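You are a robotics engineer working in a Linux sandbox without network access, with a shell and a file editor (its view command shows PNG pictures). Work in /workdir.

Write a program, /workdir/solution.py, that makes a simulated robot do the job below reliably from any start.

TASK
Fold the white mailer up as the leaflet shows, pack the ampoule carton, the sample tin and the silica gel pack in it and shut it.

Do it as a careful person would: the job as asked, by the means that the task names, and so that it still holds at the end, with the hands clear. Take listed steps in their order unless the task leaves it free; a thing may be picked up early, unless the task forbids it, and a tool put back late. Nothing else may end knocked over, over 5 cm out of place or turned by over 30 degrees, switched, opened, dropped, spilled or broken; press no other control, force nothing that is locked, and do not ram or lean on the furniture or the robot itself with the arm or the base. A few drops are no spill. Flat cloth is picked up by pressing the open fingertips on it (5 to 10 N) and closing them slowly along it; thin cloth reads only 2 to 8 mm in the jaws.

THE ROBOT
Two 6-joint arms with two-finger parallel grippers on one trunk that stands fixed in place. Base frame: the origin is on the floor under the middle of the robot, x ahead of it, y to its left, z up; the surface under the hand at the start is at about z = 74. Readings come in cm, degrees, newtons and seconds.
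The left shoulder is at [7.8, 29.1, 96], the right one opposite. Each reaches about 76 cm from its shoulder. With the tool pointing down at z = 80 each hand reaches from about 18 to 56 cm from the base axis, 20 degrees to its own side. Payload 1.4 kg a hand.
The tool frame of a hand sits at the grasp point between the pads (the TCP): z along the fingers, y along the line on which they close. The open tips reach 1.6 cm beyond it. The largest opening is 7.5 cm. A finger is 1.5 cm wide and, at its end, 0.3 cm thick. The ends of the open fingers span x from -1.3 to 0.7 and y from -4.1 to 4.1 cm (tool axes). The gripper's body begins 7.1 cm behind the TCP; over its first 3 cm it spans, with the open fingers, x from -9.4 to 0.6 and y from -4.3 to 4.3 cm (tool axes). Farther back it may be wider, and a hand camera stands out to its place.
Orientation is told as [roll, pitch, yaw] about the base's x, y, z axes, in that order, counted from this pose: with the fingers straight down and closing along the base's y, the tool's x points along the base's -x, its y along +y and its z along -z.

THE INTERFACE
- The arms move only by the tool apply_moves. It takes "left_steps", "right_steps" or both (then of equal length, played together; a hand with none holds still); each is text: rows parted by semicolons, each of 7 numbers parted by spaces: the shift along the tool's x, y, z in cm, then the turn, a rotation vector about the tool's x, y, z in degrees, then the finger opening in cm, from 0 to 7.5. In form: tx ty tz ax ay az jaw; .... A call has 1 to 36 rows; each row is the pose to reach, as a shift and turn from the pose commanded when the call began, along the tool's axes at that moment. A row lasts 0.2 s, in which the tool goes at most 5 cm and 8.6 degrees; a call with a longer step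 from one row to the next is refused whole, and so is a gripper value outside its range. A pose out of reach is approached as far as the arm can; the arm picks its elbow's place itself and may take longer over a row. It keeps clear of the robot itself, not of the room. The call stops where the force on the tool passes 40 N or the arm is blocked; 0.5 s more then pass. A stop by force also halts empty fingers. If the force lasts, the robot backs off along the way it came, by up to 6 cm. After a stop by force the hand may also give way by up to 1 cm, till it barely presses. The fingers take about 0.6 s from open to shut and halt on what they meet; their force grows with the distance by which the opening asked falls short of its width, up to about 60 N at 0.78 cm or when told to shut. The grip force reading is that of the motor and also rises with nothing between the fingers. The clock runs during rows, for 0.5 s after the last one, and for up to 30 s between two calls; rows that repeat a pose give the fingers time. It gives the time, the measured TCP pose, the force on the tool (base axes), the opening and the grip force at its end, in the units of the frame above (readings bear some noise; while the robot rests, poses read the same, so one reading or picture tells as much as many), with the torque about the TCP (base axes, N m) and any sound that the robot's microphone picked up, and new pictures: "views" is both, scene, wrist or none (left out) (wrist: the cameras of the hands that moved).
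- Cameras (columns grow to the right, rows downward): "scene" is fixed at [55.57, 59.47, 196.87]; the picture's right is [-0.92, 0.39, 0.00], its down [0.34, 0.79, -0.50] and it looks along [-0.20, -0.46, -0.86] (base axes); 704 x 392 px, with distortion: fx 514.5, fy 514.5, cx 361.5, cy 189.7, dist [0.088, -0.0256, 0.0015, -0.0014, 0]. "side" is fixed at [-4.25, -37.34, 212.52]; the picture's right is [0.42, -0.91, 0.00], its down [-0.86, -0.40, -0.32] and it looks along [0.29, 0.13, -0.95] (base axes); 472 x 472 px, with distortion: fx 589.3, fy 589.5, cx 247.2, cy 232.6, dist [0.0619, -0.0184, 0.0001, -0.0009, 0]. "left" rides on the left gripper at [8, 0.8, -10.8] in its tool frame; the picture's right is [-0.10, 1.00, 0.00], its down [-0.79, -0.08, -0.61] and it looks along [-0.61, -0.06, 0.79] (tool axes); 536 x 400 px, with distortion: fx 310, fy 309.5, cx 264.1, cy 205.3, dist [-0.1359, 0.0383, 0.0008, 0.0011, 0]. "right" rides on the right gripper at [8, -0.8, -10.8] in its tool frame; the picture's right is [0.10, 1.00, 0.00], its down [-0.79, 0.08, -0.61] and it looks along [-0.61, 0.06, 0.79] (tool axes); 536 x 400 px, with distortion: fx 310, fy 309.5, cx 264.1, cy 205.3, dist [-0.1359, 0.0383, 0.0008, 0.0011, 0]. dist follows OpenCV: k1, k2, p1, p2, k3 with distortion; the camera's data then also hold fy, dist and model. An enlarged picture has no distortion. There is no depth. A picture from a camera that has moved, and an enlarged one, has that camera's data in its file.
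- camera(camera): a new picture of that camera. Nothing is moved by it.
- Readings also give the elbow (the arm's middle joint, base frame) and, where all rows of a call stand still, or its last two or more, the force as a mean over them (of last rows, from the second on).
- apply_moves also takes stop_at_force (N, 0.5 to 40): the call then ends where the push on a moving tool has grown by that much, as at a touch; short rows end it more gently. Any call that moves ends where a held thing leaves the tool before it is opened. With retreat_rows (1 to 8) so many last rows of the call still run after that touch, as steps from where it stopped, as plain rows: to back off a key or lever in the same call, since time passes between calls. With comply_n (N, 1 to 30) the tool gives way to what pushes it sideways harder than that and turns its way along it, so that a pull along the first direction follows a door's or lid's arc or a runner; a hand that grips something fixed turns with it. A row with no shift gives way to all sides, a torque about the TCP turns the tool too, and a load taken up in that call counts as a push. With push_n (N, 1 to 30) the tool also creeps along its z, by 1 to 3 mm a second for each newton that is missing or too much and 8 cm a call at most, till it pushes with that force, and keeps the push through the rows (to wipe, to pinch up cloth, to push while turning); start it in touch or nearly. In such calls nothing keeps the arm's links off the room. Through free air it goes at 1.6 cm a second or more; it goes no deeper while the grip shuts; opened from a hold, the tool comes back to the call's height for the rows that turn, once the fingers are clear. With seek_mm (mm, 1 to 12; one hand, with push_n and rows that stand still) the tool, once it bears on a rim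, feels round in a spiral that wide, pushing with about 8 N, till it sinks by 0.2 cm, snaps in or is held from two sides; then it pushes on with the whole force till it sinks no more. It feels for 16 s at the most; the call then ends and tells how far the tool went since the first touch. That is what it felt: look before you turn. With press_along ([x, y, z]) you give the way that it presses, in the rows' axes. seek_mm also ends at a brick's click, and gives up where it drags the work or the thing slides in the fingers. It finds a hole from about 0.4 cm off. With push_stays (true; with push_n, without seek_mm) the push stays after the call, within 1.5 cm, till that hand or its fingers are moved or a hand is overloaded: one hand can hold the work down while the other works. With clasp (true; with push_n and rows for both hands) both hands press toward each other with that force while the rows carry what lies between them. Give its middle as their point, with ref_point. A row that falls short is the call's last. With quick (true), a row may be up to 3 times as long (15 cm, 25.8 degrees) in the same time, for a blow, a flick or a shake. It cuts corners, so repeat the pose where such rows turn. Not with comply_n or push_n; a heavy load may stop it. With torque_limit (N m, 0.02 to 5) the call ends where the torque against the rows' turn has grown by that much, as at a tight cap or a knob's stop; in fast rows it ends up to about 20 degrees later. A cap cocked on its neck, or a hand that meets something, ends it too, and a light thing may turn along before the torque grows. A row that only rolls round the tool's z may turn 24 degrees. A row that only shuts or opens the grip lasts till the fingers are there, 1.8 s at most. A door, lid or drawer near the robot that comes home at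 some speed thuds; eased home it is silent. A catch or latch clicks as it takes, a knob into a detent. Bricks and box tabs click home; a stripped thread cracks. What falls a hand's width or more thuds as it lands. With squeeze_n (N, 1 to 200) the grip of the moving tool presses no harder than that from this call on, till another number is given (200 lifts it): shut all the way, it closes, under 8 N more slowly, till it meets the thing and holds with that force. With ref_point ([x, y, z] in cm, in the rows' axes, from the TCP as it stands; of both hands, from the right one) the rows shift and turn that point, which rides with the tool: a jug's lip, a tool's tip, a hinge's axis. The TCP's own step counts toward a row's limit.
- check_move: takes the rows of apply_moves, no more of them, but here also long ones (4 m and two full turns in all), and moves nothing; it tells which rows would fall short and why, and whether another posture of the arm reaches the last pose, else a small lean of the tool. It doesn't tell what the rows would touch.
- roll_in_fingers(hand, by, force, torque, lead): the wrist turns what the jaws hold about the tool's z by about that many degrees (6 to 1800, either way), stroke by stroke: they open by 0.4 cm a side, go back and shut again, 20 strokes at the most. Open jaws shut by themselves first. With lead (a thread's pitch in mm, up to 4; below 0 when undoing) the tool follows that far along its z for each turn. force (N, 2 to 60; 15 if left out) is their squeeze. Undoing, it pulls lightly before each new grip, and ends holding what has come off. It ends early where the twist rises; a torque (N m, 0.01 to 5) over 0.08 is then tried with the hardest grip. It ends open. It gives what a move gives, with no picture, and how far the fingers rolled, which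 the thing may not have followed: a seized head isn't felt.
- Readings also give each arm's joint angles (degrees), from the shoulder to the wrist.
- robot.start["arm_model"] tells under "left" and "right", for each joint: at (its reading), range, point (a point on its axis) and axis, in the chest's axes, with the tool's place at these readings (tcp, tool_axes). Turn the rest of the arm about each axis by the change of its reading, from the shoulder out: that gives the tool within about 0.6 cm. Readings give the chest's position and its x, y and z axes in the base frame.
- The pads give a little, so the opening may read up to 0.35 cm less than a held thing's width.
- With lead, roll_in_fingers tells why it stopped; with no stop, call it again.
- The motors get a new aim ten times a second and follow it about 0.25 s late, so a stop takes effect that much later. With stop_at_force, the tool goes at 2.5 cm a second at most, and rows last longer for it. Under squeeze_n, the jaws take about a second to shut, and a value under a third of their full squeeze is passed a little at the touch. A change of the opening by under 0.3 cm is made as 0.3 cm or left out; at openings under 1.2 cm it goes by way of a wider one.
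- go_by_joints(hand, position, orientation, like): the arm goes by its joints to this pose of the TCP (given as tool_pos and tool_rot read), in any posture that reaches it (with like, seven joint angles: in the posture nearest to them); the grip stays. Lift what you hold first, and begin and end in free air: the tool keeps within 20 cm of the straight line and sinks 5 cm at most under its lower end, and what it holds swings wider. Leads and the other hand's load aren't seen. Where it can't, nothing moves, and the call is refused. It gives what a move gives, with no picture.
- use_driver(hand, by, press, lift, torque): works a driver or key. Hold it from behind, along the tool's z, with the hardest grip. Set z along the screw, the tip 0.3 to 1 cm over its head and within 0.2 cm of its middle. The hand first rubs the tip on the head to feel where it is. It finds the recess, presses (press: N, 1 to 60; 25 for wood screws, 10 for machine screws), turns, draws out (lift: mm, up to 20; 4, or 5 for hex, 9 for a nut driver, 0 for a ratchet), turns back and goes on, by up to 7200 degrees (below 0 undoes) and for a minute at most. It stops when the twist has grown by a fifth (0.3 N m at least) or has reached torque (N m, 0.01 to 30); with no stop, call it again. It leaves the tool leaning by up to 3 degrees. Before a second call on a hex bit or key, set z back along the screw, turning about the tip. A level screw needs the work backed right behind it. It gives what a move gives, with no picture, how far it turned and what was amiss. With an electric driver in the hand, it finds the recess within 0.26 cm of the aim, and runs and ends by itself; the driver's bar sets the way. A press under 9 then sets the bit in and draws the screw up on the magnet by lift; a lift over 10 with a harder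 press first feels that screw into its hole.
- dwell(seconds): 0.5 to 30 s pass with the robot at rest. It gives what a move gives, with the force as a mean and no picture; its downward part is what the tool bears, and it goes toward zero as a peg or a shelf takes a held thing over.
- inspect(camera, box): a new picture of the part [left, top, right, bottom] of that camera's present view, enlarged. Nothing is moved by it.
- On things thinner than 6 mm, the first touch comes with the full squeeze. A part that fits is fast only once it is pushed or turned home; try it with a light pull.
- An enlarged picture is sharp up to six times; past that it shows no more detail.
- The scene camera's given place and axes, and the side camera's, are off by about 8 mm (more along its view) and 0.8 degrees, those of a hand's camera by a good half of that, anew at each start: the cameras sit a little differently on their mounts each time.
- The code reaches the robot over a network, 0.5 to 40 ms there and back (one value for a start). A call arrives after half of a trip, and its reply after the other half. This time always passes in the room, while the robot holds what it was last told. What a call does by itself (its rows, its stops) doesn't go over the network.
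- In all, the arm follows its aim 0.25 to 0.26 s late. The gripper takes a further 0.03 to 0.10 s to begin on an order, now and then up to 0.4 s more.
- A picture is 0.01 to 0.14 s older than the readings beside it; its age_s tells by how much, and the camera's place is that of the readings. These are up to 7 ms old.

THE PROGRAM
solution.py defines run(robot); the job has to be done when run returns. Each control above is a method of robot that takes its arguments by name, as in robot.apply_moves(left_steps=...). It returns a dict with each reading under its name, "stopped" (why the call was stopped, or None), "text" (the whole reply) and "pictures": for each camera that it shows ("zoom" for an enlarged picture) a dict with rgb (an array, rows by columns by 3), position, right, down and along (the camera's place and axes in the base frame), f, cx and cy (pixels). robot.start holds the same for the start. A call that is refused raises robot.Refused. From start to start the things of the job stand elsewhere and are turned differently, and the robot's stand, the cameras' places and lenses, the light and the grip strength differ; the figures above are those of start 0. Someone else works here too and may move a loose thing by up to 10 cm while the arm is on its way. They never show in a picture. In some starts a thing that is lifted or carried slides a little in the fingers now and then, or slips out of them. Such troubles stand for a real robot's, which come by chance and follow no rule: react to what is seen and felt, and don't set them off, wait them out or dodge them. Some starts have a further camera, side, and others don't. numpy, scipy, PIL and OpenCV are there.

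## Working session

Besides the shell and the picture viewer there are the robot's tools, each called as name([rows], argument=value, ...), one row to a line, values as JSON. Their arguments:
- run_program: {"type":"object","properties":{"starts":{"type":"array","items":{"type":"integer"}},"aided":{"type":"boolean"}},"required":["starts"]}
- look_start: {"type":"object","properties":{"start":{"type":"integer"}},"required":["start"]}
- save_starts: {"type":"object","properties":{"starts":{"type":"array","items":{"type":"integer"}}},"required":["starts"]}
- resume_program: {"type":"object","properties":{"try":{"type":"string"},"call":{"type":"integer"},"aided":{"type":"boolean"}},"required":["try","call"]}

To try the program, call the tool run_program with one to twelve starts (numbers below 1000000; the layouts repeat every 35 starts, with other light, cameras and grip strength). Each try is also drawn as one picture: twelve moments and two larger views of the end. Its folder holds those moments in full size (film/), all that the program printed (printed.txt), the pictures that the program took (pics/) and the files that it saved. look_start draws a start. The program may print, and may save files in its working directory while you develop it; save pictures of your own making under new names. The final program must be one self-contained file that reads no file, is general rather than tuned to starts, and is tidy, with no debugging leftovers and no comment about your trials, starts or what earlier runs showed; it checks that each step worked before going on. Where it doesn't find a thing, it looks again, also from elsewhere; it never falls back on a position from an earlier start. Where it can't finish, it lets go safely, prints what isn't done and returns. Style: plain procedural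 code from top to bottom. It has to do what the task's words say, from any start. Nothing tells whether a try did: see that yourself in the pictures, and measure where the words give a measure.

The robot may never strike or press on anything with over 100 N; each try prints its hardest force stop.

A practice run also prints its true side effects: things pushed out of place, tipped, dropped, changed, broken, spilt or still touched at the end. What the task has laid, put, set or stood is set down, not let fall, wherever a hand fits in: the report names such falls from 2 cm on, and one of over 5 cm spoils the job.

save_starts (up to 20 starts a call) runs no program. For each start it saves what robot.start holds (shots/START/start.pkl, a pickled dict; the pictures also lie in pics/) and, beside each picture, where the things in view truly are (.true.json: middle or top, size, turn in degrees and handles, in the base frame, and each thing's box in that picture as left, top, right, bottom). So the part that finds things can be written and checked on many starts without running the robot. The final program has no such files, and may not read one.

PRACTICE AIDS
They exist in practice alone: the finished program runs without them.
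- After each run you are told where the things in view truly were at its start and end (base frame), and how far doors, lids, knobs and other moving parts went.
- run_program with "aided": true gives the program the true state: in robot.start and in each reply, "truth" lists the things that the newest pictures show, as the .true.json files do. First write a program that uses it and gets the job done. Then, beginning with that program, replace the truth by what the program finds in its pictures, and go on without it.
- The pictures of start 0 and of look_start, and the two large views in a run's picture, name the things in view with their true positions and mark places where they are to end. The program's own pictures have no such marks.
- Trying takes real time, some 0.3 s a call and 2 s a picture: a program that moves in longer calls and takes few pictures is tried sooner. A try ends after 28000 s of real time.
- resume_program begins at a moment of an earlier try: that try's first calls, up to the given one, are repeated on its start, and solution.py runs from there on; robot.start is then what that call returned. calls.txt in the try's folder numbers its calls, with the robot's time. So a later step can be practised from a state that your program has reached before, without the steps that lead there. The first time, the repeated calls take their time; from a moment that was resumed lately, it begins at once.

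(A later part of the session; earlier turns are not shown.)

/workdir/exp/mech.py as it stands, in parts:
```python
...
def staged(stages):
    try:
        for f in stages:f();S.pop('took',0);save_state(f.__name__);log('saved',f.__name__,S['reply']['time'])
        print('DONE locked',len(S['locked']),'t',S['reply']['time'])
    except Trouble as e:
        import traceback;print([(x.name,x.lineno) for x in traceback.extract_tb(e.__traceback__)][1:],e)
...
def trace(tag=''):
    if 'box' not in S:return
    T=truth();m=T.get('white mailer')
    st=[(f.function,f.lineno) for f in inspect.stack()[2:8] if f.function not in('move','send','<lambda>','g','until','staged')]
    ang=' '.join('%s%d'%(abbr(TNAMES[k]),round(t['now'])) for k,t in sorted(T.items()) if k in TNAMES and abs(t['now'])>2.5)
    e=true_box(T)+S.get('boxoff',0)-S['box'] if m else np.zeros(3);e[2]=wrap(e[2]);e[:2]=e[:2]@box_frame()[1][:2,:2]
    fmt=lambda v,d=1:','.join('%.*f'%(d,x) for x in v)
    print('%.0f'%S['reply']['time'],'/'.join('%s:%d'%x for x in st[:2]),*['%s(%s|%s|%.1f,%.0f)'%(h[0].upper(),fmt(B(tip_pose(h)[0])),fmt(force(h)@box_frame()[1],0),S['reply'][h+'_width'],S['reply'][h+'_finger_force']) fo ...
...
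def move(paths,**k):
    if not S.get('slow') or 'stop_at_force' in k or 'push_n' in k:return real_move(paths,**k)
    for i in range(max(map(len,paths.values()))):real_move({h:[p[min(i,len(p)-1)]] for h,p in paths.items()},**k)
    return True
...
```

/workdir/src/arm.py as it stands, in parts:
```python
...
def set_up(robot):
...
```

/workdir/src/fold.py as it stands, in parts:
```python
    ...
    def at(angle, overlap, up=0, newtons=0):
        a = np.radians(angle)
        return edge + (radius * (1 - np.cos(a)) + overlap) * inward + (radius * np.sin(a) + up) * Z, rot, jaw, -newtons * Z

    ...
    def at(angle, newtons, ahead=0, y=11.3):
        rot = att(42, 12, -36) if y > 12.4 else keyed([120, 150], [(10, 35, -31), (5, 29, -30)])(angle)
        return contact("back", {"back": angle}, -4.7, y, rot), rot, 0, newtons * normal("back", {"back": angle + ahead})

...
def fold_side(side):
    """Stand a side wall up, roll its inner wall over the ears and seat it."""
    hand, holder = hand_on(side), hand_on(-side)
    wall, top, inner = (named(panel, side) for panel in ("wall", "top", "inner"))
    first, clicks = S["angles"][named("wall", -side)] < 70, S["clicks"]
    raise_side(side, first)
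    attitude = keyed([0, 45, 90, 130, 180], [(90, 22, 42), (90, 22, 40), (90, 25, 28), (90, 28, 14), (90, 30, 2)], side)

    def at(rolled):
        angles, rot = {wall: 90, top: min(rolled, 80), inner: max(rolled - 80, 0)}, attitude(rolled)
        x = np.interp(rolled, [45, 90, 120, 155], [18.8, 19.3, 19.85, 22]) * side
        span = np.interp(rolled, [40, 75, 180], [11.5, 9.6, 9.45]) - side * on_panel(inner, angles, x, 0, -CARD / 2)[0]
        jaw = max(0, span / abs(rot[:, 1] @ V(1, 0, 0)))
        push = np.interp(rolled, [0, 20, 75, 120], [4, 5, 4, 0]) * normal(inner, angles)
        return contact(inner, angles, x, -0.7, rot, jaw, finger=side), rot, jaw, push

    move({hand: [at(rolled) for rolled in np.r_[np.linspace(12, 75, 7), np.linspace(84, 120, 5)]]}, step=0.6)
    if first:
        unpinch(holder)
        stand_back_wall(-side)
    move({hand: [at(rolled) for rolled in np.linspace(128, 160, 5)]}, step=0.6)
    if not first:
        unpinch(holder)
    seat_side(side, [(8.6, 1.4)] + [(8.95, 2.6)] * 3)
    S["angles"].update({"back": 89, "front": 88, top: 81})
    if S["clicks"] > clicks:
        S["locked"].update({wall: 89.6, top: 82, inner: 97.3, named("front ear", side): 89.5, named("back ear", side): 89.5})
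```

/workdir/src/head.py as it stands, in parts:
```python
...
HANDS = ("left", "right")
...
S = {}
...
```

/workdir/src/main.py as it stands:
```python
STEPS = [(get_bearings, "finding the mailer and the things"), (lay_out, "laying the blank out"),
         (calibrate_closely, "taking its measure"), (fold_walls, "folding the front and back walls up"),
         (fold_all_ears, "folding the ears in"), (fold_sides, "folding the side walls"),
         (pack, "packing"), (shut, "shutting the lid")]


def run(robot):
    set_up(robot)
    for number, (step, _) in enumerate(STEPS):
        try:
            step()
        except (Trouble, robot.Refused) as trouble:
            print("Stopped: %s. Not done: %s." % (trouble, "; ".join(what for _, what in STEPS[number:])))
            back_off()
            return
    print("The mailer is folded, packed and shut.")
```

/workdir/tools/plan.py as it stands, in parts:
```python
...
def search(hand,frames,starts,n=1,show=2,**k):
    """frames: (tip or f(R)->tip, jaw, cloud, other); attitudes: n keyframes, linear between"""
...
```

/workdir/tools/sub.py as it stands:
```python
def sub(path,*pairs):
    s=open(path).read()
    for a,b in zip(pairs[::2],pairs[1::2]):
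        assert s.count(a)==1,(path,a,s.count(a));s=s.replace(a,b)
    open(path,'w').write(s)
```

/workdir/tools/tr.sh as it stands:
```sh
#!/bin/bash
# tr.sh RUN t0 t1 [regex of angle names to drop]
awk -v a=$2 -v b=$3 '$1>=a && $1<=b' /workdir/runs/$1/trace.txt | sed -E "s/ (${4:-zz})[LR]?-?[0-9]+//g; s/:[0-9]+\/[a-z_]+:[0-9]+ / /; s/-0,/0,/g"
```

```bash
cd /workdir; grep AUDIT runs/112_start108/detail.txt | cut -c1-250; grep -E "^(2[2-9]|3[0-9]|4[0-9]) " runs/112_start108/detail.txt | cut -c1-230; tools/tr.sh 112_start108 520 600 'WL|l' | cut -c1-200
```

```text
22 bring/pin_base t357 [ 38.8   2.4 -90.7] 685/792   [0.05 0.07 0.09] {'feR': -37, 'feL': -37, 'WL': 28, 'beR': -36} 0
23 hold/pin_base t359 [ 38.8   2.4 -90.7] 615/721   [0.05 0.07 0.1 ] {'l': -32, 'B': 81, 'beR': -36, 'F': 88, 'feR': -37, 'feL': -37} 0
24 hold/pin_base t364 [ 38.8   2.4 -90.7] 446/511   [0.06 0.07 0.13] {'B': 81, 'beR': -36, 'F': 88, 'feR': -37, 'l': -32, 'feL': -37} 0
25 fold_all_ears t412 [ 38.8   2.4 -90.6] 621/785 F80 B81 feL78 beL75  [0.05 0.07 0.09] {'feR': -37, 'feL': 79, 'WL': 28, 'beL': 77} 0
26 hold/pin_base t417 [ 38.8   2.4 -90.6] 526/656   [0.06 0.07 0.12] {'feL': 79, 'beL': 77, 'WL': 28, 'l': -32, 'F': 80, 'B': 81, 'feR': -37} 0
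27 hold/pin_base t422 [ 38.8   2.4 -90.7] 390/516   [0.06 0.08 0.14] {'feL': 79, 'beL': 77, 'F': 80, 'B': 81, 'WL': 28, 'l': -32, 'feR': -37} 0
28 fold_all_ears t473 [ 38.9   2.4 -90.6] 598/814 F78 B70 feR80 beR78  [0.05 0.07 0.1 ] {'feL': 79, 'feR': 82, 'beR': 78, 'beL': 77, 'WL': 28} 0
29 hold/pin_base t477 [ 38.9   2.4 -90.6] 532/686   [0.05 0.07 0.11] {'feL': 79, 'beL': 77, 'F': 78, 'WL': 28, 'B': 70, 'l': -32, 'feR': 82} 0
30 hold/pin_base t482 [ 38.9   2.5 -90.7] 452/599   [0.06 0.07 0.12] {'feL': 79, 'beL': 77, 'F': 78, 'B': 70, 'feR': 82, 'beR': 78, 'WL': 28, 'l': -32} 0
31 fold_all_ears t516 [ 38.4   2.5 -93.3] 552/724 F86 B81  [0.05 0.07 0.1 ] {'feR': 82, 'feL': 79, 'beR': 78, 'WL': 28, 'beL': 77} 0
32 pinch/raise_side t518 [ 38.5   2.5 -93.2] 512/656   [0.05 0.07 0.1 ] {'F': 89, 'feL': 79, 'beL': 77, 'feR': 82, 'B': 80, 'beR': 78, 'WL': 28} 0
33 raise_side/fold_side t522 [ 38.4   2.5 -93.2] 432/567   [0.05 0.07 0.1 ] {'F': 86, 'feL': 79, 'beL': 77, 'B': 80, 'feR': 82, 'beR': 78} 0
34 raise_side/fold_side t534 [ 38.2   3.1 -92.5] 429/587 OR7  [0.06 0.08 0.1 ] {'F': 78, 'IR': 5, 'feL': 79, 'TR': 6, 'OR': 8, 'beL': 77, 'feR': 82, 'B': 78, 'beR': 78} 0
35 raise_side/fold_side t542 [ 38.2   3.1 -92.5] 432/585   [0.06 0.07 0.15] {'IR': 3, 'TR': 9, 'F': 78, 'feR': 95, 'feL': 79, 'OR': 91, 'beR': 94, 'beL': 77, 'B': 76} 0
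36 fold_sides t597 [ 35.4   2.2 -91.4] 408/751 OR90 IR90 TR81(true 38) IR90(true 70) OR90(true 51) feR90(true 82) beR90(true 79)  [0.07 0.08 0.2 ] {'TR': 38, 'IR': 70, 'OR': 51, 'WL': 24, 'feR': 82, 'beR': 79, 'feL': 78, 'beL': 76
37 pinch/drag t602 [ 35.3   2.3 -91.4] 399/613  feR89(true 82) IR90(true 70) TR81(true 38) OR89(true 51) beR89(true 79)  [0.07 0.08 0.2 ] {'F': 83, 'feR': 82, 'IR': 70, 'TR': 38, 'OR': 51, 'beR': 79, 'feL': 78, 'WL': 24, 'B': 80} 
38 bring/raise_side t614 [ 38.3   2.6 -90.6] 493/839  TR81(true 38) IR90(true 70) feR89(true 82) OR88(true 50) beR88(true 78)  [0.07 0.07 0.18] {'TR': 38, 'IR': 70, 'feR': 82, 'feL': 78, 'OR': 50, 'WL': 24, 'beR': 78, 'beL': 76} 0
39 pinch/raise_side t616 [ 38.4   2.6 -90.4] 454/673  feR89(true 82) IR90(true 70) TR81(true 38) OR87(true 50) beR86(true 78)  [0.07 0.08 0.18] {'F': 84, 'feR': 82, 'IR': 70, 'TR': 38, 'OR': 50, 'beR': 78, 'feL': 78, 'B': 80, 'WL'
40 raise_side/fold_side t619 [ 38.4   2.5 -90.6] 376/554  feR89(true 82) IR90(true 70) OR87(true 50) beR86(true 78) TR81(true 38)  [0.07 0.09 0.22] {'F': 84, 'feR': 82, 'IR': 70, 'OR': 50, 'beR': 78, 'TR': 38, 'feL': 78, 'B': 80, 
41 raise_side/fold_side t630 [ 38.2   2.1 -91.2] 456/575 OL7 feR89(true 82) IR90(true 70) OR90(true 49) TR80(true 38) beR86(true 78)  [0.08 0.09 0.21] {'F': 85, 'IL': 5, 'feR': 82, 'TL': 5, 'IR': 70, 'OR': 49, 'OL': 8, 'TR': 38, '
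42 raise_side/fold_side t638 [ 38.2   2.  -91.3] 368/480  feR89(true 82) IR90(true 70) OR90(true 49) TR80(true 38) beR85(true 78)  [0.12 0.07 0.26] {'F': 85, 'IL': 3, 'TL': 7, 'feL': 90, 'feR': 82, 'OL': 90, 'beL': 89, 'IR': 70, '
43 fold_sides t680 [ 38.2   2.  -91.3] 368/480 OL90 IL4 ERR [ 2.8 -1.  -1.6] IL4(true 72) TL81(true 31) IR90(true 69) TR80(true 36) OL90(true 51) feL90(true 82) beL89(true 77) OR90(true 40) feR89(true 81) FAILED [0.12 0.07 0.26] {
44 fold_sides t692 [ 38.2   2.  -91.3] 368/480 OL90 IL4 ERR [ 2.8 -1.  -1.6] IL4(true 72) TL81(true 31) IR90(true 69) TR80(true 36) OL90(true 51) feL90(true 82) beL89(true 77) OR90(true 40) feR89(true 81) FAILED [0.12 0.07 0.26] {
520 pinch L(-2.6,-6.1,3.7|1,0,2|3.5,0) R(18.2,-2.7,16.0|0,0,-1|7.5,0) d 0.2,0.0,0.2  B80 F89 beL77 feL79 beR78 feR82 
522 pinch L(-2.5,-6.1,3.6|0,0,0|0.2,54) R(18.2,-2.7,16.0|0,0,0|7.5,0) d 0.2,-0.1,0.2  B80 F86 beL77 feL79 beR78 feR82 
525 swing L(-2.5,-6.0,3.6|0,-1,-0|0.2,54) R(26.1,-3.2,7.0|0,0,0|0.0,40) d 0.2,0.0,0.1  B80 F86 beL77 feL79 beR78 feR82 
527 raise_side L(-2.4,-6.1,6.0|1,1,-0|0.2,54) R(24.6,-3.1,1.0|0,1,1|0.0,40) d 0.1,-0.1,-0.1 tilt11 B79 F75 beL77 feL79 beR78 feR82 
529 raise_side L(-2.9,-6.2,5.9|-1,0,-0|0.2,54) R(22.1,-2.9,1.7|3,2,-1|0.0,40) d -0.4,-0.2,0.4 tilt9 B79 F77 beL77 feL79 beR78 feR82 OR4 
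531 raise_side L(-3.0,-6.3,3.6|-4,-1,13|0.2,54) R(21.9,-2.9,2.3|2,1,-1|0.0,40) d -0.4,-0.2,0.8  B78 F87 beL77 feL79 beR78 feR82 IR5 OR8 TR5 
532 tilt_front L(-2.9,-6.8,3.5|-5,-3,16|0.2,54) R(21.9,-2.9,2.3|2,1,-2|0.0,40) d -0.4,-0.2,0.8  B78 F79 beL77 feL79 beR78 feR82 IR5 OR8 TR5 
533 press L(-2.9,-6.8,3.5|-6,-2,10|0.2,54) R(21.9,-2.9,2.3|2,1,-1|0.0,40) d -0.5,-0.1,0.8  B78 F79 beL77 feL79 beR78 feR82 IR5 OR8 TR5 
534 press L(-3.2,-6.8,3.3|-1,-2,16|0.2,54) R(21.9,-2.9,2.3|2,0,-1|0.0,40) d -0.5,-0.1,0.8  B78 F78 beL77 feL79 beR78 feR82 IR5 OR8 TR6 
537 raise_side L(-2.7,-6.6,3.3|-1,-1,16|0.2,54) R(17.7,-2.6,5.4|2,1,-1|0.0,40) d 0.1,0.1,0.1  B78 F78 beL77 feL79 beR78 feR82 IR9 OR28 TR14 
542 raise_side L(-2.7,-6.6,3.3|-2,-3,15|0.2,54) R(9.4,-2.1,8.4|3,1,-0|0.0,39) d 0.1,0.1,0.1  B76 F78 beL77 feL79 beR94 feR95 IR3 OR91 TR9 
544 tilt_front L(-2.8,-6.0,3.4|-1,-2,16|0.2,54) R(9.4,-2.1,8.4|3,0,0|0.0,40) d 0.2,0.1,0.1  B76 F88 beL77 feL79 beR91 feR90 IR4 OR90 TR11 
548 fold_side:1789 L(-2.7,-6.0,3.4|-1,0,15|0.2,54) R(7.8,-0.8,4.8|3,-1,5|4.0,0) d 0.2,0.1,0.1  B77 F88 beL77 feL79 beR95 feR90 IR66 OR90 TR56 
548 shift L(-2.4,-5.9,3.6|-4,-2,8|0.2,54) R(7.8,-0.8,4.8|2,-2,5|4.0,1) d 0.2,0.1,0.1  B77 F89 beL77 feL79 beR95 feR90 IR66 OR90 TR56 
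550 set_jaw L(-2.5,-5.8,3.6|1,1,0|3.0,0) R(7.8,-0.8,4.8|3,-1,3|4.0,2) d 0.1,0.1,0.3  B77 F89 beL77 feL79 beR95 feR90 IR66 OR90 TR56 
552 shift L(-6.4,-5.8,10.2|0,0,-1|3.0,0) R(7.8,-0.8,4.8|3,-2,4|4.0,2) d 0.1,0.1,0.3  B77 F89 beL77 feL79 beR95 feR90 IR66 OR90 TR56 
556 swing L(-9.8,2.0,12.5|0,-2,-1|3.5,0) R(7.7,-0.7,4.8|2,0,3|4.0,2) d 0.1,0.1,0.6  B77 F89 beL77 feL79 beR95 feR90 IR66 OR90 TR56 
557 stand_back_wall L(-9.9,3.4,4.7|-1,-2,1|3.5,0) R(7.7,-0.7,4.8|2,0,4|4.0,1) d -0.0,0.1,0.3  F89 beL77 feL79 beR95 feR90 IR66 OR90 TR56 
559 stand_back_wall L(-9.6,3.3,4.7|-1,-1,2|0.2,54) R(7.5,-0.6,5.0|1,-1,2|4.0,0) d -0.6,0.4,1.5  F89 beL88 feL79 beR89 feR89 IR67 OR87 TR56 
561 stand_back_wall L(-9.6,2.2,3.8|1,2,7|0.2,54) R(7.5,-0.6,5.0|1,-1,2|4.0,1) d -0.6,0.4,1.5  F89 beL88 feL79 beR89 feR89 IR67 OR87 TR56 
561 shift L(-9.6,2.3,3.8|-1,-1,-0|0.2,54) R(7.5,-0.6,5.0|1,-1,2|4.0,1) d -0.6,0.4,1.5  F89 beL88 feL79 beR89 feR89 IR67 OR87 TR56 
563 set_jaw L(-9.5,2.3,3.8|0,0,1|3.0,0) R(7.5,-0.6,5.0|2,0,4|4.0,1) d -0.6,0.4,1.5  F89 beL77 feL79 beR89 feR89 IR67 OR87 TR56 
564 shift L(-9.5,-1.2,10.8|-1,0,-1|3.0,0) R(7.5,-0.6,5.0|1,-1,3|4.0,1) d -0.6,0.4,1.3  B89 F89 beL77 feL79 beR89 feR89 IR67 OR87 TR56 
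567 fold_side:1793 L(-9.5,-1.1,10.8|0,0,-1|3.0,0) R(7.6,-0.5,1.8|1,0,0|2.7,1) d -0.8,0.5,1.3  B87 F88 beL76 feL78 beR89 feR89 IR93 OR89 TR69 
568 seat_side L(-9.5,-1.1,10.8|0,0,-1|3.0,0) R(8.1,-0.6,1.6|1,-1,2|2.4,1) d -0.5,0.4,1.3  B86 F88 beL76 feL78 beR89 feR89 IR97 OR89 TR69 
570 set_jaw L(-9.5,-1.1,10.8|0,1,-2|3.0,0) R(8.3,-0.7,1.6|2,-1,3|0.8,46) d -0.9,0.6,-0.3 tilt1 B86 F88 beL76 feL78 beR90 feR90 IR111 OR90 TR69 
571 seat_side L(-9.5,-1.1,10.8|-1,1,-1|3.0,0) R(8.5,-0.7,1.4|0,-2,19|0.8,46) d -0.9,0.6,-0.3 tilt1 B86 F88 beL76 feL78 beR90 feR90 IR111 OR90 TR69 
572 set_jaw L(-9.5,-1.1,10.9|0,1,-0|3.0,0) R(8.9,-0.8,1.1|0,-1,0|2.5,1) d 0.4,0.2,0.3  B85 F88 beL76 feL78 beR89 feR90 IR102 OR89 TR63 
573 seat_side L(-9.5,-1.1,10.9|0,0,-0|3.0,0) R(9.0,-0.9,2.4|-1,-1,-2|2.5,2) d 0.6,0.0,0.3 tilt6 B85 F88 beL76 feL78 beR89 feR90 IR103 OR89 TR63 
574 set_jaw L(-9.5,-1.1,10.9|1,0,0|3.0,0) R(9.1,-1.0,2.5|0,0,1|0.9,25) d -0.0,0.1,-0.3 tilt5 B84 F88 beL76 feL78 beR90 feR90 IR115 OR90 TR65 
576 seat_side L(-9.5,-1.1,10.9|1,0,-1|3.0,0) R(9.3,-1.4,1.1|0,-1,5|0.9,25) d 0.1,-0.2,-0.0 tilt2 B84 F88 beL76 feL78 beR90 feR90 IR115 OR90 TR65 
577 set_jaw L(-9.4,-1.1,10.9|0,0,-1|3.0,0) R(9.0,-0.9,1.4|1,1,-2|2.5,1) d 0.6,0.1,0.1 tilt1 B84 F88 beL76 feL78 beR89 feR90 IR106 OR89 TR60 
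578 seat_side L(-9.4,-1.1,10.9|0,1,-0|3.0,0) R(8.9,-0.8,2.5|0,0,-1|2.5,0) d 0.5,0.1,-0.0 tilt7 B84 F87 beL76 feL78 beR89 feR89 IR106 OR89 TR59 
580 set_jaw L(-9.4,-1.1,10.9|0,1,-1|3.0,0) R(9.1,-1.0,2.4|1,0,0|0.8,47) d -0.0,-0.0,-0.3 tilt7 B83 F87 beL76 feL78 beR90 feR90 IR117 OR90 TR63 
582 seat_side L(-9.4,-1.1,10.9|0,0,0|3.0,0) R(9.2,-1.2,1.1|0,-1,5|0.8,33) d -0.0,0.1,0.1 tilt1 B83 F86 beL76 feL78 beR90 feR90 IR117 OR90 TR63 
583 set_jaw L(-9.4,-1.1,10.9|-1,-1,-0|3.0,0) R(9.1,-0.9,1.4|0,0,-1|2.5,2) d 0.6,0.1,0.9 tilt1 B83 F86 beL76 feL78 beR89 feR90 IR108 OR89 TR58 
584 seat_side L(-9.4,-1.1,10.9|1,1,-0|3.0,0) R(9.0,-0.9,2.5|-1,1,-1|2.5,0) d 0.6,0.2,0.1 tilt8 B83 F86 beL76 feL78 beR89 feR89 IR108 OR89 TR58 
585 set_jaw L(-9.4,-1.1,10.9|-1,0,-1|3.0,0) R(9.1,-1.0,2.5|0,-1,0|0.8,47) d -0.0,0.1,-0.0 tilt8 B83 F86 beL76 feL78 beR90 feR90 IR118 OR90 TR62 
587 seat_side L(-9.4,-1.1,10.9|0,0,0|3.0,0) R(9.1,-1.0,1.2|0,-1,6|0.9,8) d -0.2,0.4,0.1  B83 F86 beL76 feL78 beR90 feR90 IR118 OR90 TR62 
588 set_jaw L(-9.4,-1.1,10.9|0,0,-1|3.0,0) R(9.1,-0.9,1.3|-1,0,-1|2.5,1) d 0.6,0.2,0.9 tilt1 B83 F86 beL76 feL78 beR89 feR89 IR108 OR89 TR58 
589 set_jaw L(-9.4,-1.1,10.9|0,0,-0|3.0,0) R(9.0,-1.0,1.4|0,1,-0|3.0,1) d 0.9,0.2,1.3  B83 F86 beL76 feL78 beR89 feR89 IR105 OR89 TR56 
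591 seat_side L(-9.4,-1.1,10.9|0,0,-1|3.0,0) R(8.9,-0.9,8.7|0,0,-2|3.0,1) d 1.1,-0.8,4.6 tilt18 B83 F83 beL76 feL78 beR89 feR89 IR104 OR89 TR54 
594 swing L(-9.4,-1.1,10.9|0,0,-0|3.0,0) R(18.0,-4.0,16.0|-1,0,-0|7.5,0) d 1.2,-2.7,1.8  B80 F83 beL76 feL78 IR70 TR38 
597 swing L(-18.1,-4.0,15.9|1,-1,-0|7.5,0) R(18.0,-4.0,16.0|0,0,-1|7.5,0) d 1.2,-2.7,1.3  beL76 feL78 beR79 feR82 IR70 OR51 TR38 
```

```bash
cd /workdir; cat > tools/sides.py <<'E'
import sys,re,glob
for d in sys.argv[1:]:
  for f in sorted(glob.glob('runs/%s*/trace.txt'%d)):
    out=[];on=False;c=None
    for l in open(f):
        w=l.split();fn=w[1]
        g=lambda n:(re.search(r' %s(-?\d+)'%n,l) or [0,'-'])[1]
        if fn.startswith('raise_side') and not on:
            out.append('\n  ');c=None
        on=fn.startswith(('raise_side','tilt_front','press'))
        if re.match(r'fold_side:',fn) or (fn.startswith(('seat_side','set_jaw')) and ('seat_side' in fn or 'fold_side' in fn)):
            L=re.search(r'L\(([-\d.]+),([-\d.]+),([-\d.]+)\|([-\d,]+)\|([\d.]+)',l);R=re.search(r'R\(([-\d.]+),([-\d.]+),([-\d.]+)\|([-\d,]+)\|([\d.]+)',l)
            if c is None:c='R' if abs(float(R[1]))>6 and abs(float(L[1]))<6 else 'L';out.append(c)
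            if fn.startswith('fold_side'):out.append('[B%s F%s O%s T%s I%s d%s]'%(g('B'),g('F'),g('O'+c),g('T'+c),g('I'+c),re.search(r' d (\S+)',l)[1]))
            else:out.append('%s/%s'%(g('T'+c),g('I'+c)))
    print(f[5:-10],*out[:60])
E
python3 tools/sides.py 108 110 112 | cut -c1-230
```

```text
108_start105 
   R [B80 F88 O90 T67 I51 d0.2,0.0,0.1] [B89 F88 O89 T98 I60 d-0.7,0.2,0.7] 98/63 72/108 82/99 82/97 82/97 82/97 
   L [B- F89 O90 T99 I14 d0.1,-0.1,0.1] [B88 F89 O90 T99 I60 d0.1,-0.1,0.1] 99/62 72/108 76/104 80/99 80/99 81/100 83/98 83/96 83/96 83/96
108_start106 
   R [B80 F88 O90 T69 I51 d0.0,0.2,0.0] [B89 F88 O89 T98 I62 d-0.8,0.5,1.2] 82/83 71/110 71/109 69/110 69/110 71/110 72/108 74/105 74/105 75/106 75/105 76/103 76/103 76/104 81/100 80/99 80/99 80/99 
   L [B- F89 O90 T100 I15 d0.0,0.0,-0.1] [B- F89 O90 T99 I59 d0.0,0.0,-0.1] 97/64 77/103 78/102 80/99 80/99 80/99
108_start107 
   R [B79 F88 O90 T65 I54 d0.2,0.0,0.0] [B90 F89 O89 T98 I62 d-0.5,0.3,1.0] 82/82 71/109 72/108 69/109 69/109 71/109 74/106 75/104 75/104 76/105 81/100 80/99 80/99 80/99 
   L [B- F88 O90 T99 I14 d0.2,0.0,-0.0] [B88 F88 O90 T99 I60 d0.2,0.0,-0.3] 97/64 75/106 75/105 81/99 81/99 81/99
108_start113 
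   R [B77 F88 O90 T59 I59 d0.2,0.0,0.2] [B88 F83 O89 T81 I80 d-0.6,0.2,0.5] 80/83 70/110 72/108 67/98 67/100 70/110 70/110 66/99 66/99 66/114 66/114 64/102 64/101 70/111 70/110 65/100 64/97 62/96 
   
   
  
108_start115 
   R [B80 F88 O90 T67 I54 d0.2,0.0,0.4] [B90 F88 O89 T98 I60 d-0.5,0.2,1.0] 98/63 72/108 80/100 81/98 81/98 81/98 
   L [B- F88 O90 T99 I14 d0.1,0.1,-0.0] [B88 F89 O90 T99 I60 d0.1,0.1,-0.3] 97/64 69/110 81/99 82/97 82/97 82/97
108_start131 
   R [B80 F88 O90 T70 I47 d0.0,0.1,-0.1] [B91 F89 O89 T98 I63 d-0.9,0.3,0.2] 98/63 69/109 80/100 82/98 82/98 82/98 
   L [B- F89 O90 T100 I13 d0.1,0.0,-0.2] [B- F89 O90 T99 I59 d0.1,0.0,-0.2] 99/61 70/109 70/109 70/109 70/109 71/109 82/98 82/97 82/97 82/97
110_start106 
   R [B80 F88 O90 T68 I53 d0.2,0.2,0.5] [B89 F88 O89 T98 I61 d-0.9,0.5,1.0] 83/81 75/105 80/100 80/99 80/99 80/99 
   L [B- F89 O90 T100 I13 d0.1,-0.0,0.0] [B88 F89 O90 T99 I59 d0.1,-0.0,0.0] 99/61 72/108 73/107 79/100 79/100 80/100 81/100 81/98 81/98 81/98
110_start109 
   R [B80 F88 O90 T67 I52 d0.3,0.1,0.3] [B90 F89 O89 T97 I62 d-0.7,0.3,0.1] 83/82 77/104 81/100 81/98 81/98 81/98 
   L [B- F88 O89 T98 I19 d0.2,0.1,0.1] [B88 F88 O90 T99 I60 d0.2,0.1,0.1] 98/63 74/106 81/99 82/98 82/98 82/98
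110_start110 
   R [B80 F88 O90 T70 I50 d0.1,0.2,0.5] [B90 F89 O89 T98 I61 d-0.8,0.5,1.1] 98/64 71/109 73/107 78/102 78/102 78/102 80/100 80/99 80/99 80/99 
   L [B- F88 O90 T99 I13 d0.1,0.1,0.4] [B88 F88 O90 T99 I59 d0.1,0.1,0.4] 99/61 74/106 81/100 82/98 82/98 82/98
110_start111
110_start113 
   R [B77 F88 O90 T58 I59 d0.2,0.0,-0.0] [B88 F88 O89 T90 I73 d-0.6,0.3,-0.3] 91/72 69/110 78/102 78/101 78/101 78/102 80/100 80/100 80/100 80/100 
   
   
   L [B- F89 O90 T100 I14 d0.2,-0.0,-0.2] [B88 F89 O90 T99 I60 d0.2,-0.0,-0.2] 98/63 69/109 69/109 69/109 69/109 71/109 81/100 81/98 81/98 81/98
110_start114 
   R [B78 F88 O90 T62 I59 d0.1,0.0,-0.3] [B89 F88 O89 T94 I65 d-0.8,0.4,-0.0] 95/67 70/110 81/99 81/98 81/98 81/98 
   L [B- F89 O90 T100 I18 d0.1,0.1,-0.3] [B88 F89 O90 T99 I60 d0.1,0.1,-0.3] 97/64 72/108 79/101 81/99 81/99 81/99
110_start116 
   R [B80 F88 O90 T67 I51 d0.2,0.1,-0.0] [B90 F88 O89 T98 I61 d-0.7,0.3,0.6] 96/66 70/109 69/109 69/109 69/109 70/110 82/98 82/98 82/98 82/98 
   
   L [B- F89 O90 T100 I14 d0.2,0.1,-0.4] [B- F89 O90 T99 I60 d0.2,0.2,-0.4] 99/61 72/108 82/98 83/96 83/96 83/96
110_start117 
   R [B80 F88 O90 T67 I54 d0.1,0.1,0.5] [B90 F88 O89 T98 I61 d-0.7,0.3,1.1] 85/79 73/107 80/100 81/98 81/98 81/98 
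   
   
   L [B- F89 O90 T99 I14 d0.1,0.0,0.2] [B88 F89 O90 T99 I59 d0.1,0.0,-0.0] 99/61 69/109 69/110 69/110 69/110 70/110 82/99 82/98 82/98 82/98
112_start108 
   R [B77 F88 O90 T56 I66 d0.2,0.1,0.1] [B87 F88 O89 T69 I93 d-0.8,0.5,1.3] 69/97 69/111 69/111 63/102 63/103 65/115 65/115 60/106 59/106 63/117 63/117 58/108 58/108 62/118 62/118 58/108 56/105 54/104 
   L [B76 F88 O90 T54 I65 d0.1,0.1,0.1] [B76 F88 O89 T42 I110 d0.1,0.1,0.1] 48/113 53/124 55/123 45/119 45/119 55/123 59/121 49/115 49/115 58/121 59/120 49/116 48/117 58/122 60/120 50/114 48/111 46/111
```

```bash
cd /workdir; cat > tmp/ed.py <<'E'
exec(open('tools/sub.py').read())
sub('src/fold.py','''    move({hand: [at(rolled) for rolled in np.r_[np.linspace(12, 75, 7), np.linspace(84, 120, 5)]]}, step=0.6)
''','''    move({hand: [at(rolled) for rolled in (*np.linspace(12, 75, 7), 84, 93)]}, step=0.6)
''','''    move({hand: [at(rolled) for rolled in np.linspace(128, 160, 5)]}, step=0.6)
''','''    move({hand: [at(rolled) for rolled in (102, 111, *np.linspace(120, 160, 6))]}, step=0.6)
''')
E
python3 tmp/ed.py; cat tools/rp.sh exp/r2.py build.py; tools/rp.sh 112_start108 31; cat > exp/r3.py <<'E'
def run(robot):
    restore(robot);S['jaw']={h:7.5 for h in HANDS};S['audit']=0;S['slow']=1
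    staged([fold_sides])
E
python3 build.py exp/r3.py runs/112_start108/fold_all_ears.pkl
```

```text
#!/bin/bash
# rp.sh RUN SNAP : the call number at which a survey ended
t=$(grep "^$2 " /workdir/runs/$1/detail.txt | grep -o " t[0-9]*" | head -1 | tr -d ' t'); grep "^$2 " /workdir/runs/$1/detail.txt | cut -c1-110
awk -v t=$t '{for(i=2;i<=NF;i++) if($i ~ /^[0-9]+\.[0-9]+$/){ if($i>t-1.6 && $i<t+2.5) print substr($0,1,70); break}}' /workdir/runs/$1/calls.txt
def run(robot):
    restore(robot);S['jaw']={h:7.5 for h in HANDS}
    staged([fold_walls])
import sys,pickle,base64
# build.py exp/file.py [state.pkl]   or   build.py final
parts=open('src/ORDER').read().split()
txt='\n\n'.join(open(f'src/{p}.py').read() for p in parts)
if sys.argv[1]=='final': txt+='\n\n'+open('src/main.py').read()
else:
    txt+='\n\n'+open('exp/common.py').read()+open('exp/mech.py').read()
    if len(sys.argv)>2:
        txt+='\nSTATE=%r\ndef restore(robot):\n    import base64\n    S.update(pickle.loads(base64.b64decode(STATE)));S.update(robot=robot,reply=robot.start);S.setdefault("meant",{})\n'%base64.b64encode(open(sys.argv[2],'rb').read())
    if len(sys.argv)>3:
        d=pickle.load(open(sys.argv[3],'rb'))
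        txt+='    S.update(box=np.array(%r),angles=%r,meant={})\n    for h in HANDS:take_up_aim(h)\n'%([float(v) for v in d['box']],{k:float(v) for k,v in d['ang'].items()})
    txt+='\n\n'+open(sys.argv[1]).read()
open('solution.py','w').write(txt)
compile(txt,'solution.py','exec')
31 fold_all_ears t516 [ 38.4   2.5 -93.3] 552/724 F86 B81  [0.05 0.07 0.1 ] {'feR': 82, 'feL': 79, 'beR': 78, 
528 515.5 s apply_moves
529 515.5 s check_move
530 515.5 s camera
531 515.5 s camera
532 515.5 s inspect
533 518.1 s apply_moves
534 518.1 s check_move
535 518.1 s camera
536 518.1 s camera
537 518.1 s inspect
```

resume_program(try="runs/112_start108", call=532, aided=true)

```text
start 108: the program ran to its end; ended at 674 s after 164 calls; force stops 0; side effects: none; picture: runs/113_start108/film.png
truly, at the start (base frame, cm): white mailer middle [40.8, 3.2, 74.1], turned -106.0 degrees; ampoule carton middle [58.6, 25.2, 74.8], turned 49.0 degrees; white mailer inside top [41.2, 3.1, 74.3], turned -106.0 degrees; sample tin middle [36.6, 25.4, 74.8], turned -91.0 degrees; silica gel pack middle [53.1, -31.8, 74.8], turned -75.0 degrees; white mailer left front ear middle [35.2, 16.8, 74.1], turned to -0.0 degrees (shut 90.0, open 0.0); white mailer left inner wall middle [46.1, 22.2, 74.1], turned to 0.0 degrees (shut 90.0, open 0.0); white mailer left wall top middle [45.1, 18.8, 74.1], turned to 0.0 degrees (shut 90.0, open 0.0); white mailer left outer wall middle [44.2, 15.3, 74.1], turned to -0.0 degrees (shut 90.0, open 0.0); white mailer right wall top middle [36.4, -12.4, 74.1], turned to 0.0 degrees (shut 90.0, open 0.0); white mailer right inner wall middle [35.5, -15.8, 74.1], turned to 0.0 degrees (shut 90.0, open 0.0); white mailer right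 front ear middle [29.0, -5.6, 74.1], turned to -0.0 degrees (shut 90.0, open 0.0); white mailer right outer wall middle [37.4, -9.0, 74.1], turned to -0.0 degrees (shut 90.0, open 0.0); white mailer front wall middle [32.0, 5.6, 74.1], turned to 0.0 degrees (shut 90.0, open 0.0); white mailer right back ear middle [46.3, -10.5, 74.1], turned to 0.0 degrees (shut 90.0, open 0.0); white mailer left back ear middle [52.6, 11.9, 74.1], turned to 0.0 degrees (shut 90.0, open 0.0)
truly, at the end (base frame, cm): white mailer middle [38.5, 2.8, 74.1], turned -93.0 degrees; ampoule carton middle [36.4, 35.6, 74.8], turned 2.0 degrees; white mailer inside top [38.9, 2.8, 74.3], turned -93.0 degrees; sample tin middle [36.7, 43.6, 74.8], turned -91.0 degrees; silica gel pack middle [53.1, -31.8, 74.8], turned -75.0 degrees; white mailer right wall top middle [38.1, -6.2, 80.7], turned to 81.7 degrees (shut 90.0, open 0.0); white mailer left wall top middle [39.0, 11.8, 80.7], turned to 81.0 degrees (shut 90.0, open 0.0); white mailer right front ear middle [34.8, -6.0, 77.3], turned to 89.5 degrees (shut 90.0, open 0.0); white mailer right lid wing middle [47.4, -8.3, 85.4], turned to 1.0 degrees (shut 90.0, open 0.0); white mailer right outer wall middle [38.1, -6.5, 77.4], turned to 89.6 degrees (shut 90.0, open 0.0); white mailer left lid wing middle [47.7, 12.8, 85.9], turned to 23.6 degrees (shut 90.0, open 0.0); white mailer right inner wall middle [38.1, -5.8, 77.5], turned to 97.6 degrees (shut 90.0, open 0.0); white mailer left front ear middle [35.6, 12.0, 77.3], turned to 89.5 degrees (shut 90.0, open 0.0); white mailer left outer wall middle [39.0, 12.1, 77.4], turned to 89.6 degrees (shut 90.0, open 0.0); white mailer left inner wall middle [39.0, 11.4, 77.6], turned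 to 98.3 degrees (shut 90.0, open 0.0); white mailer right back ear middle [41.4, -6.4, 77.3], turned to 89.5 degrees (shut 90.0, open 0.0)
truly, parts that move: white mailer left front ear turns from 90 (shut) to 0 (open) degrees: -0 at the start, -76.4 to 152.1 on the way, 89.5 at the end; white mailer left inner wall turns from 90 (shut) to 0 (open) degrees: 0 at the start, 0 to 104.2 on the way, 98.3 at the end; white mailer left wall top turns from 90 (shut) to 0 (open) degrees: 0 at the start, 0 to 99.7 on the way, 81 at the end; white mailer left outer wall turns from 90 (shut) to 0 (open) degrees: -0 at the start, -0 to 90.4 on the way, 89.6 at the end; white mailer right wall top turns from 90 (shut) to 0 (open) degrees: 0 at the start, 0 to 99.6 on the way, 81.7 at the end; white mailer right inner wall turns from 90 (shut) to 0 (open) degrees: 0 at the start, 0 to 107.9 on the way, 97.6 at the end; white mailer right front ear turns from 90 (shut) to 0 (open) degrees: -0 at the start, -76.4 to 156.3 on the way, 89.5 at the end; white mailer right outer wall turns from 90 (shut) to 0 (open) degrees: -0 at the start, -0 to 91.1 on the way, 89.6 at the end
DONE locked 10 t 674.1
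```

```bash
cd /workdir; tools/tr.sh 113_start108 552 600 'WL|l|fe|be' | cut -c1-160 | head -50
```

```text
552 fold_side:1789 L(-2.7,-6.1,3.4|-3,-1,15|0.2,54) R(9.5,-0.9,8.2|2,-2,2|4.8,0) d 0.1,0.1,0.0  B76 F88 IR13 OR90 TR23 
553 fold_side:1789 L(-2.7,-6.1,3.4|-2,-2,14|0.2,54) R(9.2,-0.9,7.9|3,0,3|5.1,0) d 0.1,0.1,0.0  B76 F88 IR13 OR90 TR30 
554 fold_side:1789 L(-2.7,-6.1,3.4|-2,0,15|0.2,54) R(8.7,-0.9,7.5|2,0,2|4.8,0) d 0.1,0.1,0.0  B76 F88 IR13 OR90 TR42 
555 fold_side:1789 L(-2.7,-6.1,3.4|-3,0,15|0.2,54) R(8.4,-1.0,7.2|2,-1,1|4.4,0) d 0.1,0.1,0.0  B76 F88 IR12 OR90 TR52 
556 fold_side:1789 L(-2.7,-6.1,3.4|-1,-1,15|0.2,54) R(8.1,-1.0,6.8|3,-2,2|4.0,0) d 0.1,0.1,0.0  B77 F88 IR13 OR90 TR62 
557 fold_side:1789 L(-2.7,-6.1,3.4|-1,-1,16|0.2,54) R(8.0,-1.0,6.4|3,-1,4|4.0,0) d 0.1,0.1,0.3  B77 F88 IR20 OR90 TR64 
558 fold_side:1789 L(-2.7,-6.1,3.4|-1,0,15|0.2,54) R(7.9,-0.9,6.1|2,-1,3|4.3,0) d 0.1,0.1,0.3  B77 F88 IR24 OR90 TR68 
559 shift L(-2.4,-5.9,3.6|-3,-1,1|0.2,55) R(7.9,-0.9,6.0|3,-3,4|4.3,0) d 0.1,0.1,0.3  B77 F88 IR24 OR90 TR68 
560 set_jaw L(-2.4,-5.9,3.6|-1,0,-0|3.0,0) R(7.9,-0.9,6.0|2,-2,2|4.3,1) d 0.1,0.1,0.3  B77 F88 IR23 OR90 TR69 
561 set_jaw L(-2.4,-5.9,3.6|-1,0,-0|3.0,0) R(7.9,-0.9,6.0|2,-2,3|4.3,0) d 0.1,0.1,0.3  B77 F88 IR23 OR90 TR69 
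563 shift L(-6.4,-5.9,10.2|1,0,0|3.0,0) R(7.9,-0.9,6.0|2,-1,2|4.3,1) d 0.1,0.1,0.3  B77 F88 IR23 OR90 TR69 
566 swing L(-9.8,1.9,12.5|-1,-2,-0|3.5,0) R(7.8,-0.8,6.0|2,-1,3|4.3,0) d 0.1,0.1,0.6  B78 F88 IR23 OR90 TR69 
568 stand_back_wall L(-9.8,3.3,4.7|0,-1,0|3.5,0) R(7.8,-0.8,6.0|2,-1,2|4.3,0) d 0.1,0.1,0.3  F88 IR23 OR90 TR69 
569 stand_back_wall L(-9.6,3.3,4.7|-1,-2,1|0.2,54) R(7.7,-0.7,6.1|1,0,3|4.3,0) d -0.5,0.2,1.5  B77 IR22 OR88 TR70 
570 stand_back_wall L(-9.6,3.3,4.7|-2,-2,1|0.2,54) R(7.7,-0.7,6.1|1,-1,3|4.3,0) d -0.5,0.2,1.5  B77 IR22 OR88 TR70 
571 stand_back_wall L(-9.6,3.3,4.7|-1,-2,1|0.2,54) R(7.7,-0.7,6.1|1,-1,3|4.3,0) d -0.5,0.2,1.5  B77 IR22 OR88 TR70 
572 stand_back_wall L(-9.6,2.5,4.2|0,1,6|0.2,53) R(7.7,-0.7,6.2|0,0,2|4.3,0) d -0.5,0.2,1.5  B87 IR21 OR88 TR71 
573 stand_back_wall L(-9.6,2.5,4.2|0,0,6|0.2,54) R(7.7,-0.7,6.2|0,-1,2|4.3,1) d -0.5,0.2,1.5  B87 IR21 OR88 TR71 
574 stand_back_wall L(-9.7,2.2,3.8|0,0,6|0.2,54) R(7.6,-0.7,6.1|0,1,3|4.3,0) d -0.5,0.2,1.5  B92 IR20 OR88 TR71 
574 stand_back_wall L(-9.7,2.2,3.8|0,-3,6|0.2,54) R(7.6,-0.7,6.1|0,0,3|4.3,0) d -0.5,0.2,1.5  B92 IR20 OR88 TR71 
575 shift L(-9.7,2.2,3.8|2,0,4|0.2,54) R(7.6,-0.7,6.1|-1,1,3|4.3,0) d -0.5,0.2,1.5  B92 IR20 OR88 TR71 
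576 set_jaw L(-9.6,2.3,3.9|0,-1,1|3.0,0) R(7.6,-0.7,6.1|1,0,2|4.3,1) d -0.5,0.2,1.5  B89 IR20 OR88 TR71 
577 set_jaw L(-9.6,2.3,3.9|-1,-2,0|3.0,0) R(7.6,-0.7,6.1|0,0,2|4.3,0) d -0.5,0.2,1.5  B89 IR20 OR88 TR71 
578 shift L(-9.5,-1.2,10.9|0,2,-1|3.0,0) R(7.6,-0.7,6.1|0,0,2|4.3,0) d -0.5,0.2,1.7  B88 F88 IR20 OR88 TR71 
579 fold_side:1793 L(-9.5,-1.2,10.9|0,1,-0|3.0,0) R(7.4,-0.7,5.8|2,-1,2|4.3,1) d -0.5,0.2,1.7  B88 F88 IR20 OR90 TR76 
580 fold_side:1793 L(-9.5,-1.2,10.9|0,1,-0|3.0,0) R(7.4,-0.7,5.4|2,-1,2|4.3,0) d -0.5,0.2,1.7  B88 F88 IR20 OR90 TR85 
581 fold_side:1793 L(-9.5,-1.2,10.9|0,1,-1|3.0,0) R(7.2,-0.6,5.1|2,-1,3|4.0,1) d -0.6,0.3,1.3  B88 F88 IR20 OR90 TR91 
582 fold_side:1793 L(-9.5,-1.2,10.9|0,1,-0|3.0,0) R(7.1,-0.4,4.5|2,-1,3|4.0,1) d -0.6,0.3,1.7  B88 F88 IR21 OR90 TR99 
582 fold_side:1793 L(-9.5,-1.2,10.9|1,2,0|3.0,0) R(7.0,-0.3,3.9|2,-1,4|4.0,1) d -0.7,0.4,1.2  B88 F88 IR29 OR90 TR100 
584 fold_side:1793 L(-9.5,-1.2,10.9|1,3,0|3.0,0) R(7.1,-0.2,3.1|2,-1,3|4.0,1) d -0.8,0.4,1.2  B88 F88 IR40 OR90 TR99 
584 fold_side:1793 L(-9.5,-1.2,10.9|0,1,-2|3.0,0) R(7.3,-0.4,2.3|1,0,3|3.4,1) d -0.7,0.4,1.5  B88 F88 IR51 OR90 TR100 
585 fold_side:1793 L(-9.5,-1.2,10.9|0,0,-2|3.0,0) R(7.4,-0.3,2.0|1,-1,2|2.9,1) d -0.8,0.4,1.2  B88 F88 IR58 OR90 TR99 
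588 seat_side L(-9.5,-1.2,10.9|0,0,-1|3.0,0) R(8.2,-0.5,1.6|1,0,2|2.5,1) d -0.3,0.4,0.9  B87 F88 IR75 OR89 TR89 
589 set_jaw L(-9.5,-1.2,10.9|0,0,-1|3.0,0) R(8.3,-0.4,1.6|0,-1,5|0.8,47) d -0.9,0.6,-0.6 tilt1 B86 F88 IR108 OR90 TR72 
590 set_jaw L(-9.5,-1.2,10.9|0,-1,-1|3.0,0) R(8.3,-0.4,1.6|-1,1,4|0.8,38) d -0.9,0.6,-0.4 tilt1 B86 F88 IR108 OR90 TR72 
591 seat_side L(-9.5,-1.2,10.9|0,0,-1|3.0,0) R(8.5,-0.5,1.4|1,-2,20|0.8,38) d -0.9,0.6,-0.4 tilt2 B86 F88 IR107 OR90 TR73 
592 seat_side L(-9.5,-1.2,10.9|0,0,-0|3.0,0) R(8.5,-0.5,1.4|0,-2,19|0.8,37) d -0.9,0.6,-0.4 tilt2 B86 F88 IR107 OR90 TR73 
593 set_jaw L(-9.5,-1.2,10.9|1,1,-1|3.0,0) R(9.3,-0.9,0.9|0,0,-1|2.5,0) d -0.4,0.5,-0.3  B86 F88 IR101 OR90 TR79 
594 set_jaw L(-9.5,-1.2,10.9|0,0,0|3.0,0) R(9.3,-0.9,0.9|0,0,-0|2.5,0) d -0.4,0.5,-0.3  B86 F88 IR101 OR90 TR79 
595 seat_side L(-9.5,-1.2,10.9|0,0,-0|3.0,0) R(9.2,-0.8,2.4|0,0,-2|2.5,0) d -0.4,0.5,-0.3  B86 F88 IR101 OR90 TR79 
596 set_jaw L(-9.5,-1.2,10.9|1,0,0|3.0,0) R(9.1,-0.9,2.5|1,0,-0|0.9,11) d -0.0,0.5,0.3  B86 F88 IR101 OR90 TR79 
596 set_jaw L(-9.6,-1.2,10.9|0,0,-1|3.0,0) R(9.1,-0.9,2.5|0,0,-1|0.9,11) d -0.0,0.5,0.3  B86 F88 IR101 OR90 TR79 
598 seat_side L(-9.5,-1.2,10.9|1,0,-0|3.0,0) R(9.1,-0.8,1.6|1,-2,15|0.9,12) d -0.1,0.5,0.0  B87 F88 IR99 OR90 TR81 
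598 seat_side L(-9.5,-1.2,10.9|0,0,-1|3.0,0) R(9.1,-0.8,1.5|1,-1,14|0.9,11) d -0.1,0.5,0.0  B87 F88 IR99 OR90 TR81 
599 set_jaw L(-9.5,-1.2,10.9|0,1,-1|3.0,0) R(9.2,-0.9,1.3|-1,2,-1|2.5,0) d -0.0,0.4,0.0  B88 F88 IR98 OR90 TR81 
600 set_jaw L(-9.5,-1.2,10.9|1,1,0|3.0,0) R(9.2,-0.9,1.3|-2,1,-0|2.5,0) d -0.0,0.4,0.0  B88 F88 IR98 OR90 TR81 
```

```bash
cd /workdir; cat > exp/full.py <<'E'
def run(robot):
    set_up(robot);S['verbose']=0
    staged([get_bearings,lay_out,calibrate_closely,fold_walls,fold_all_ears,fold_sides,pack,shut])
E
python3 build.py exp/full.py
```

```text
(no output)
```

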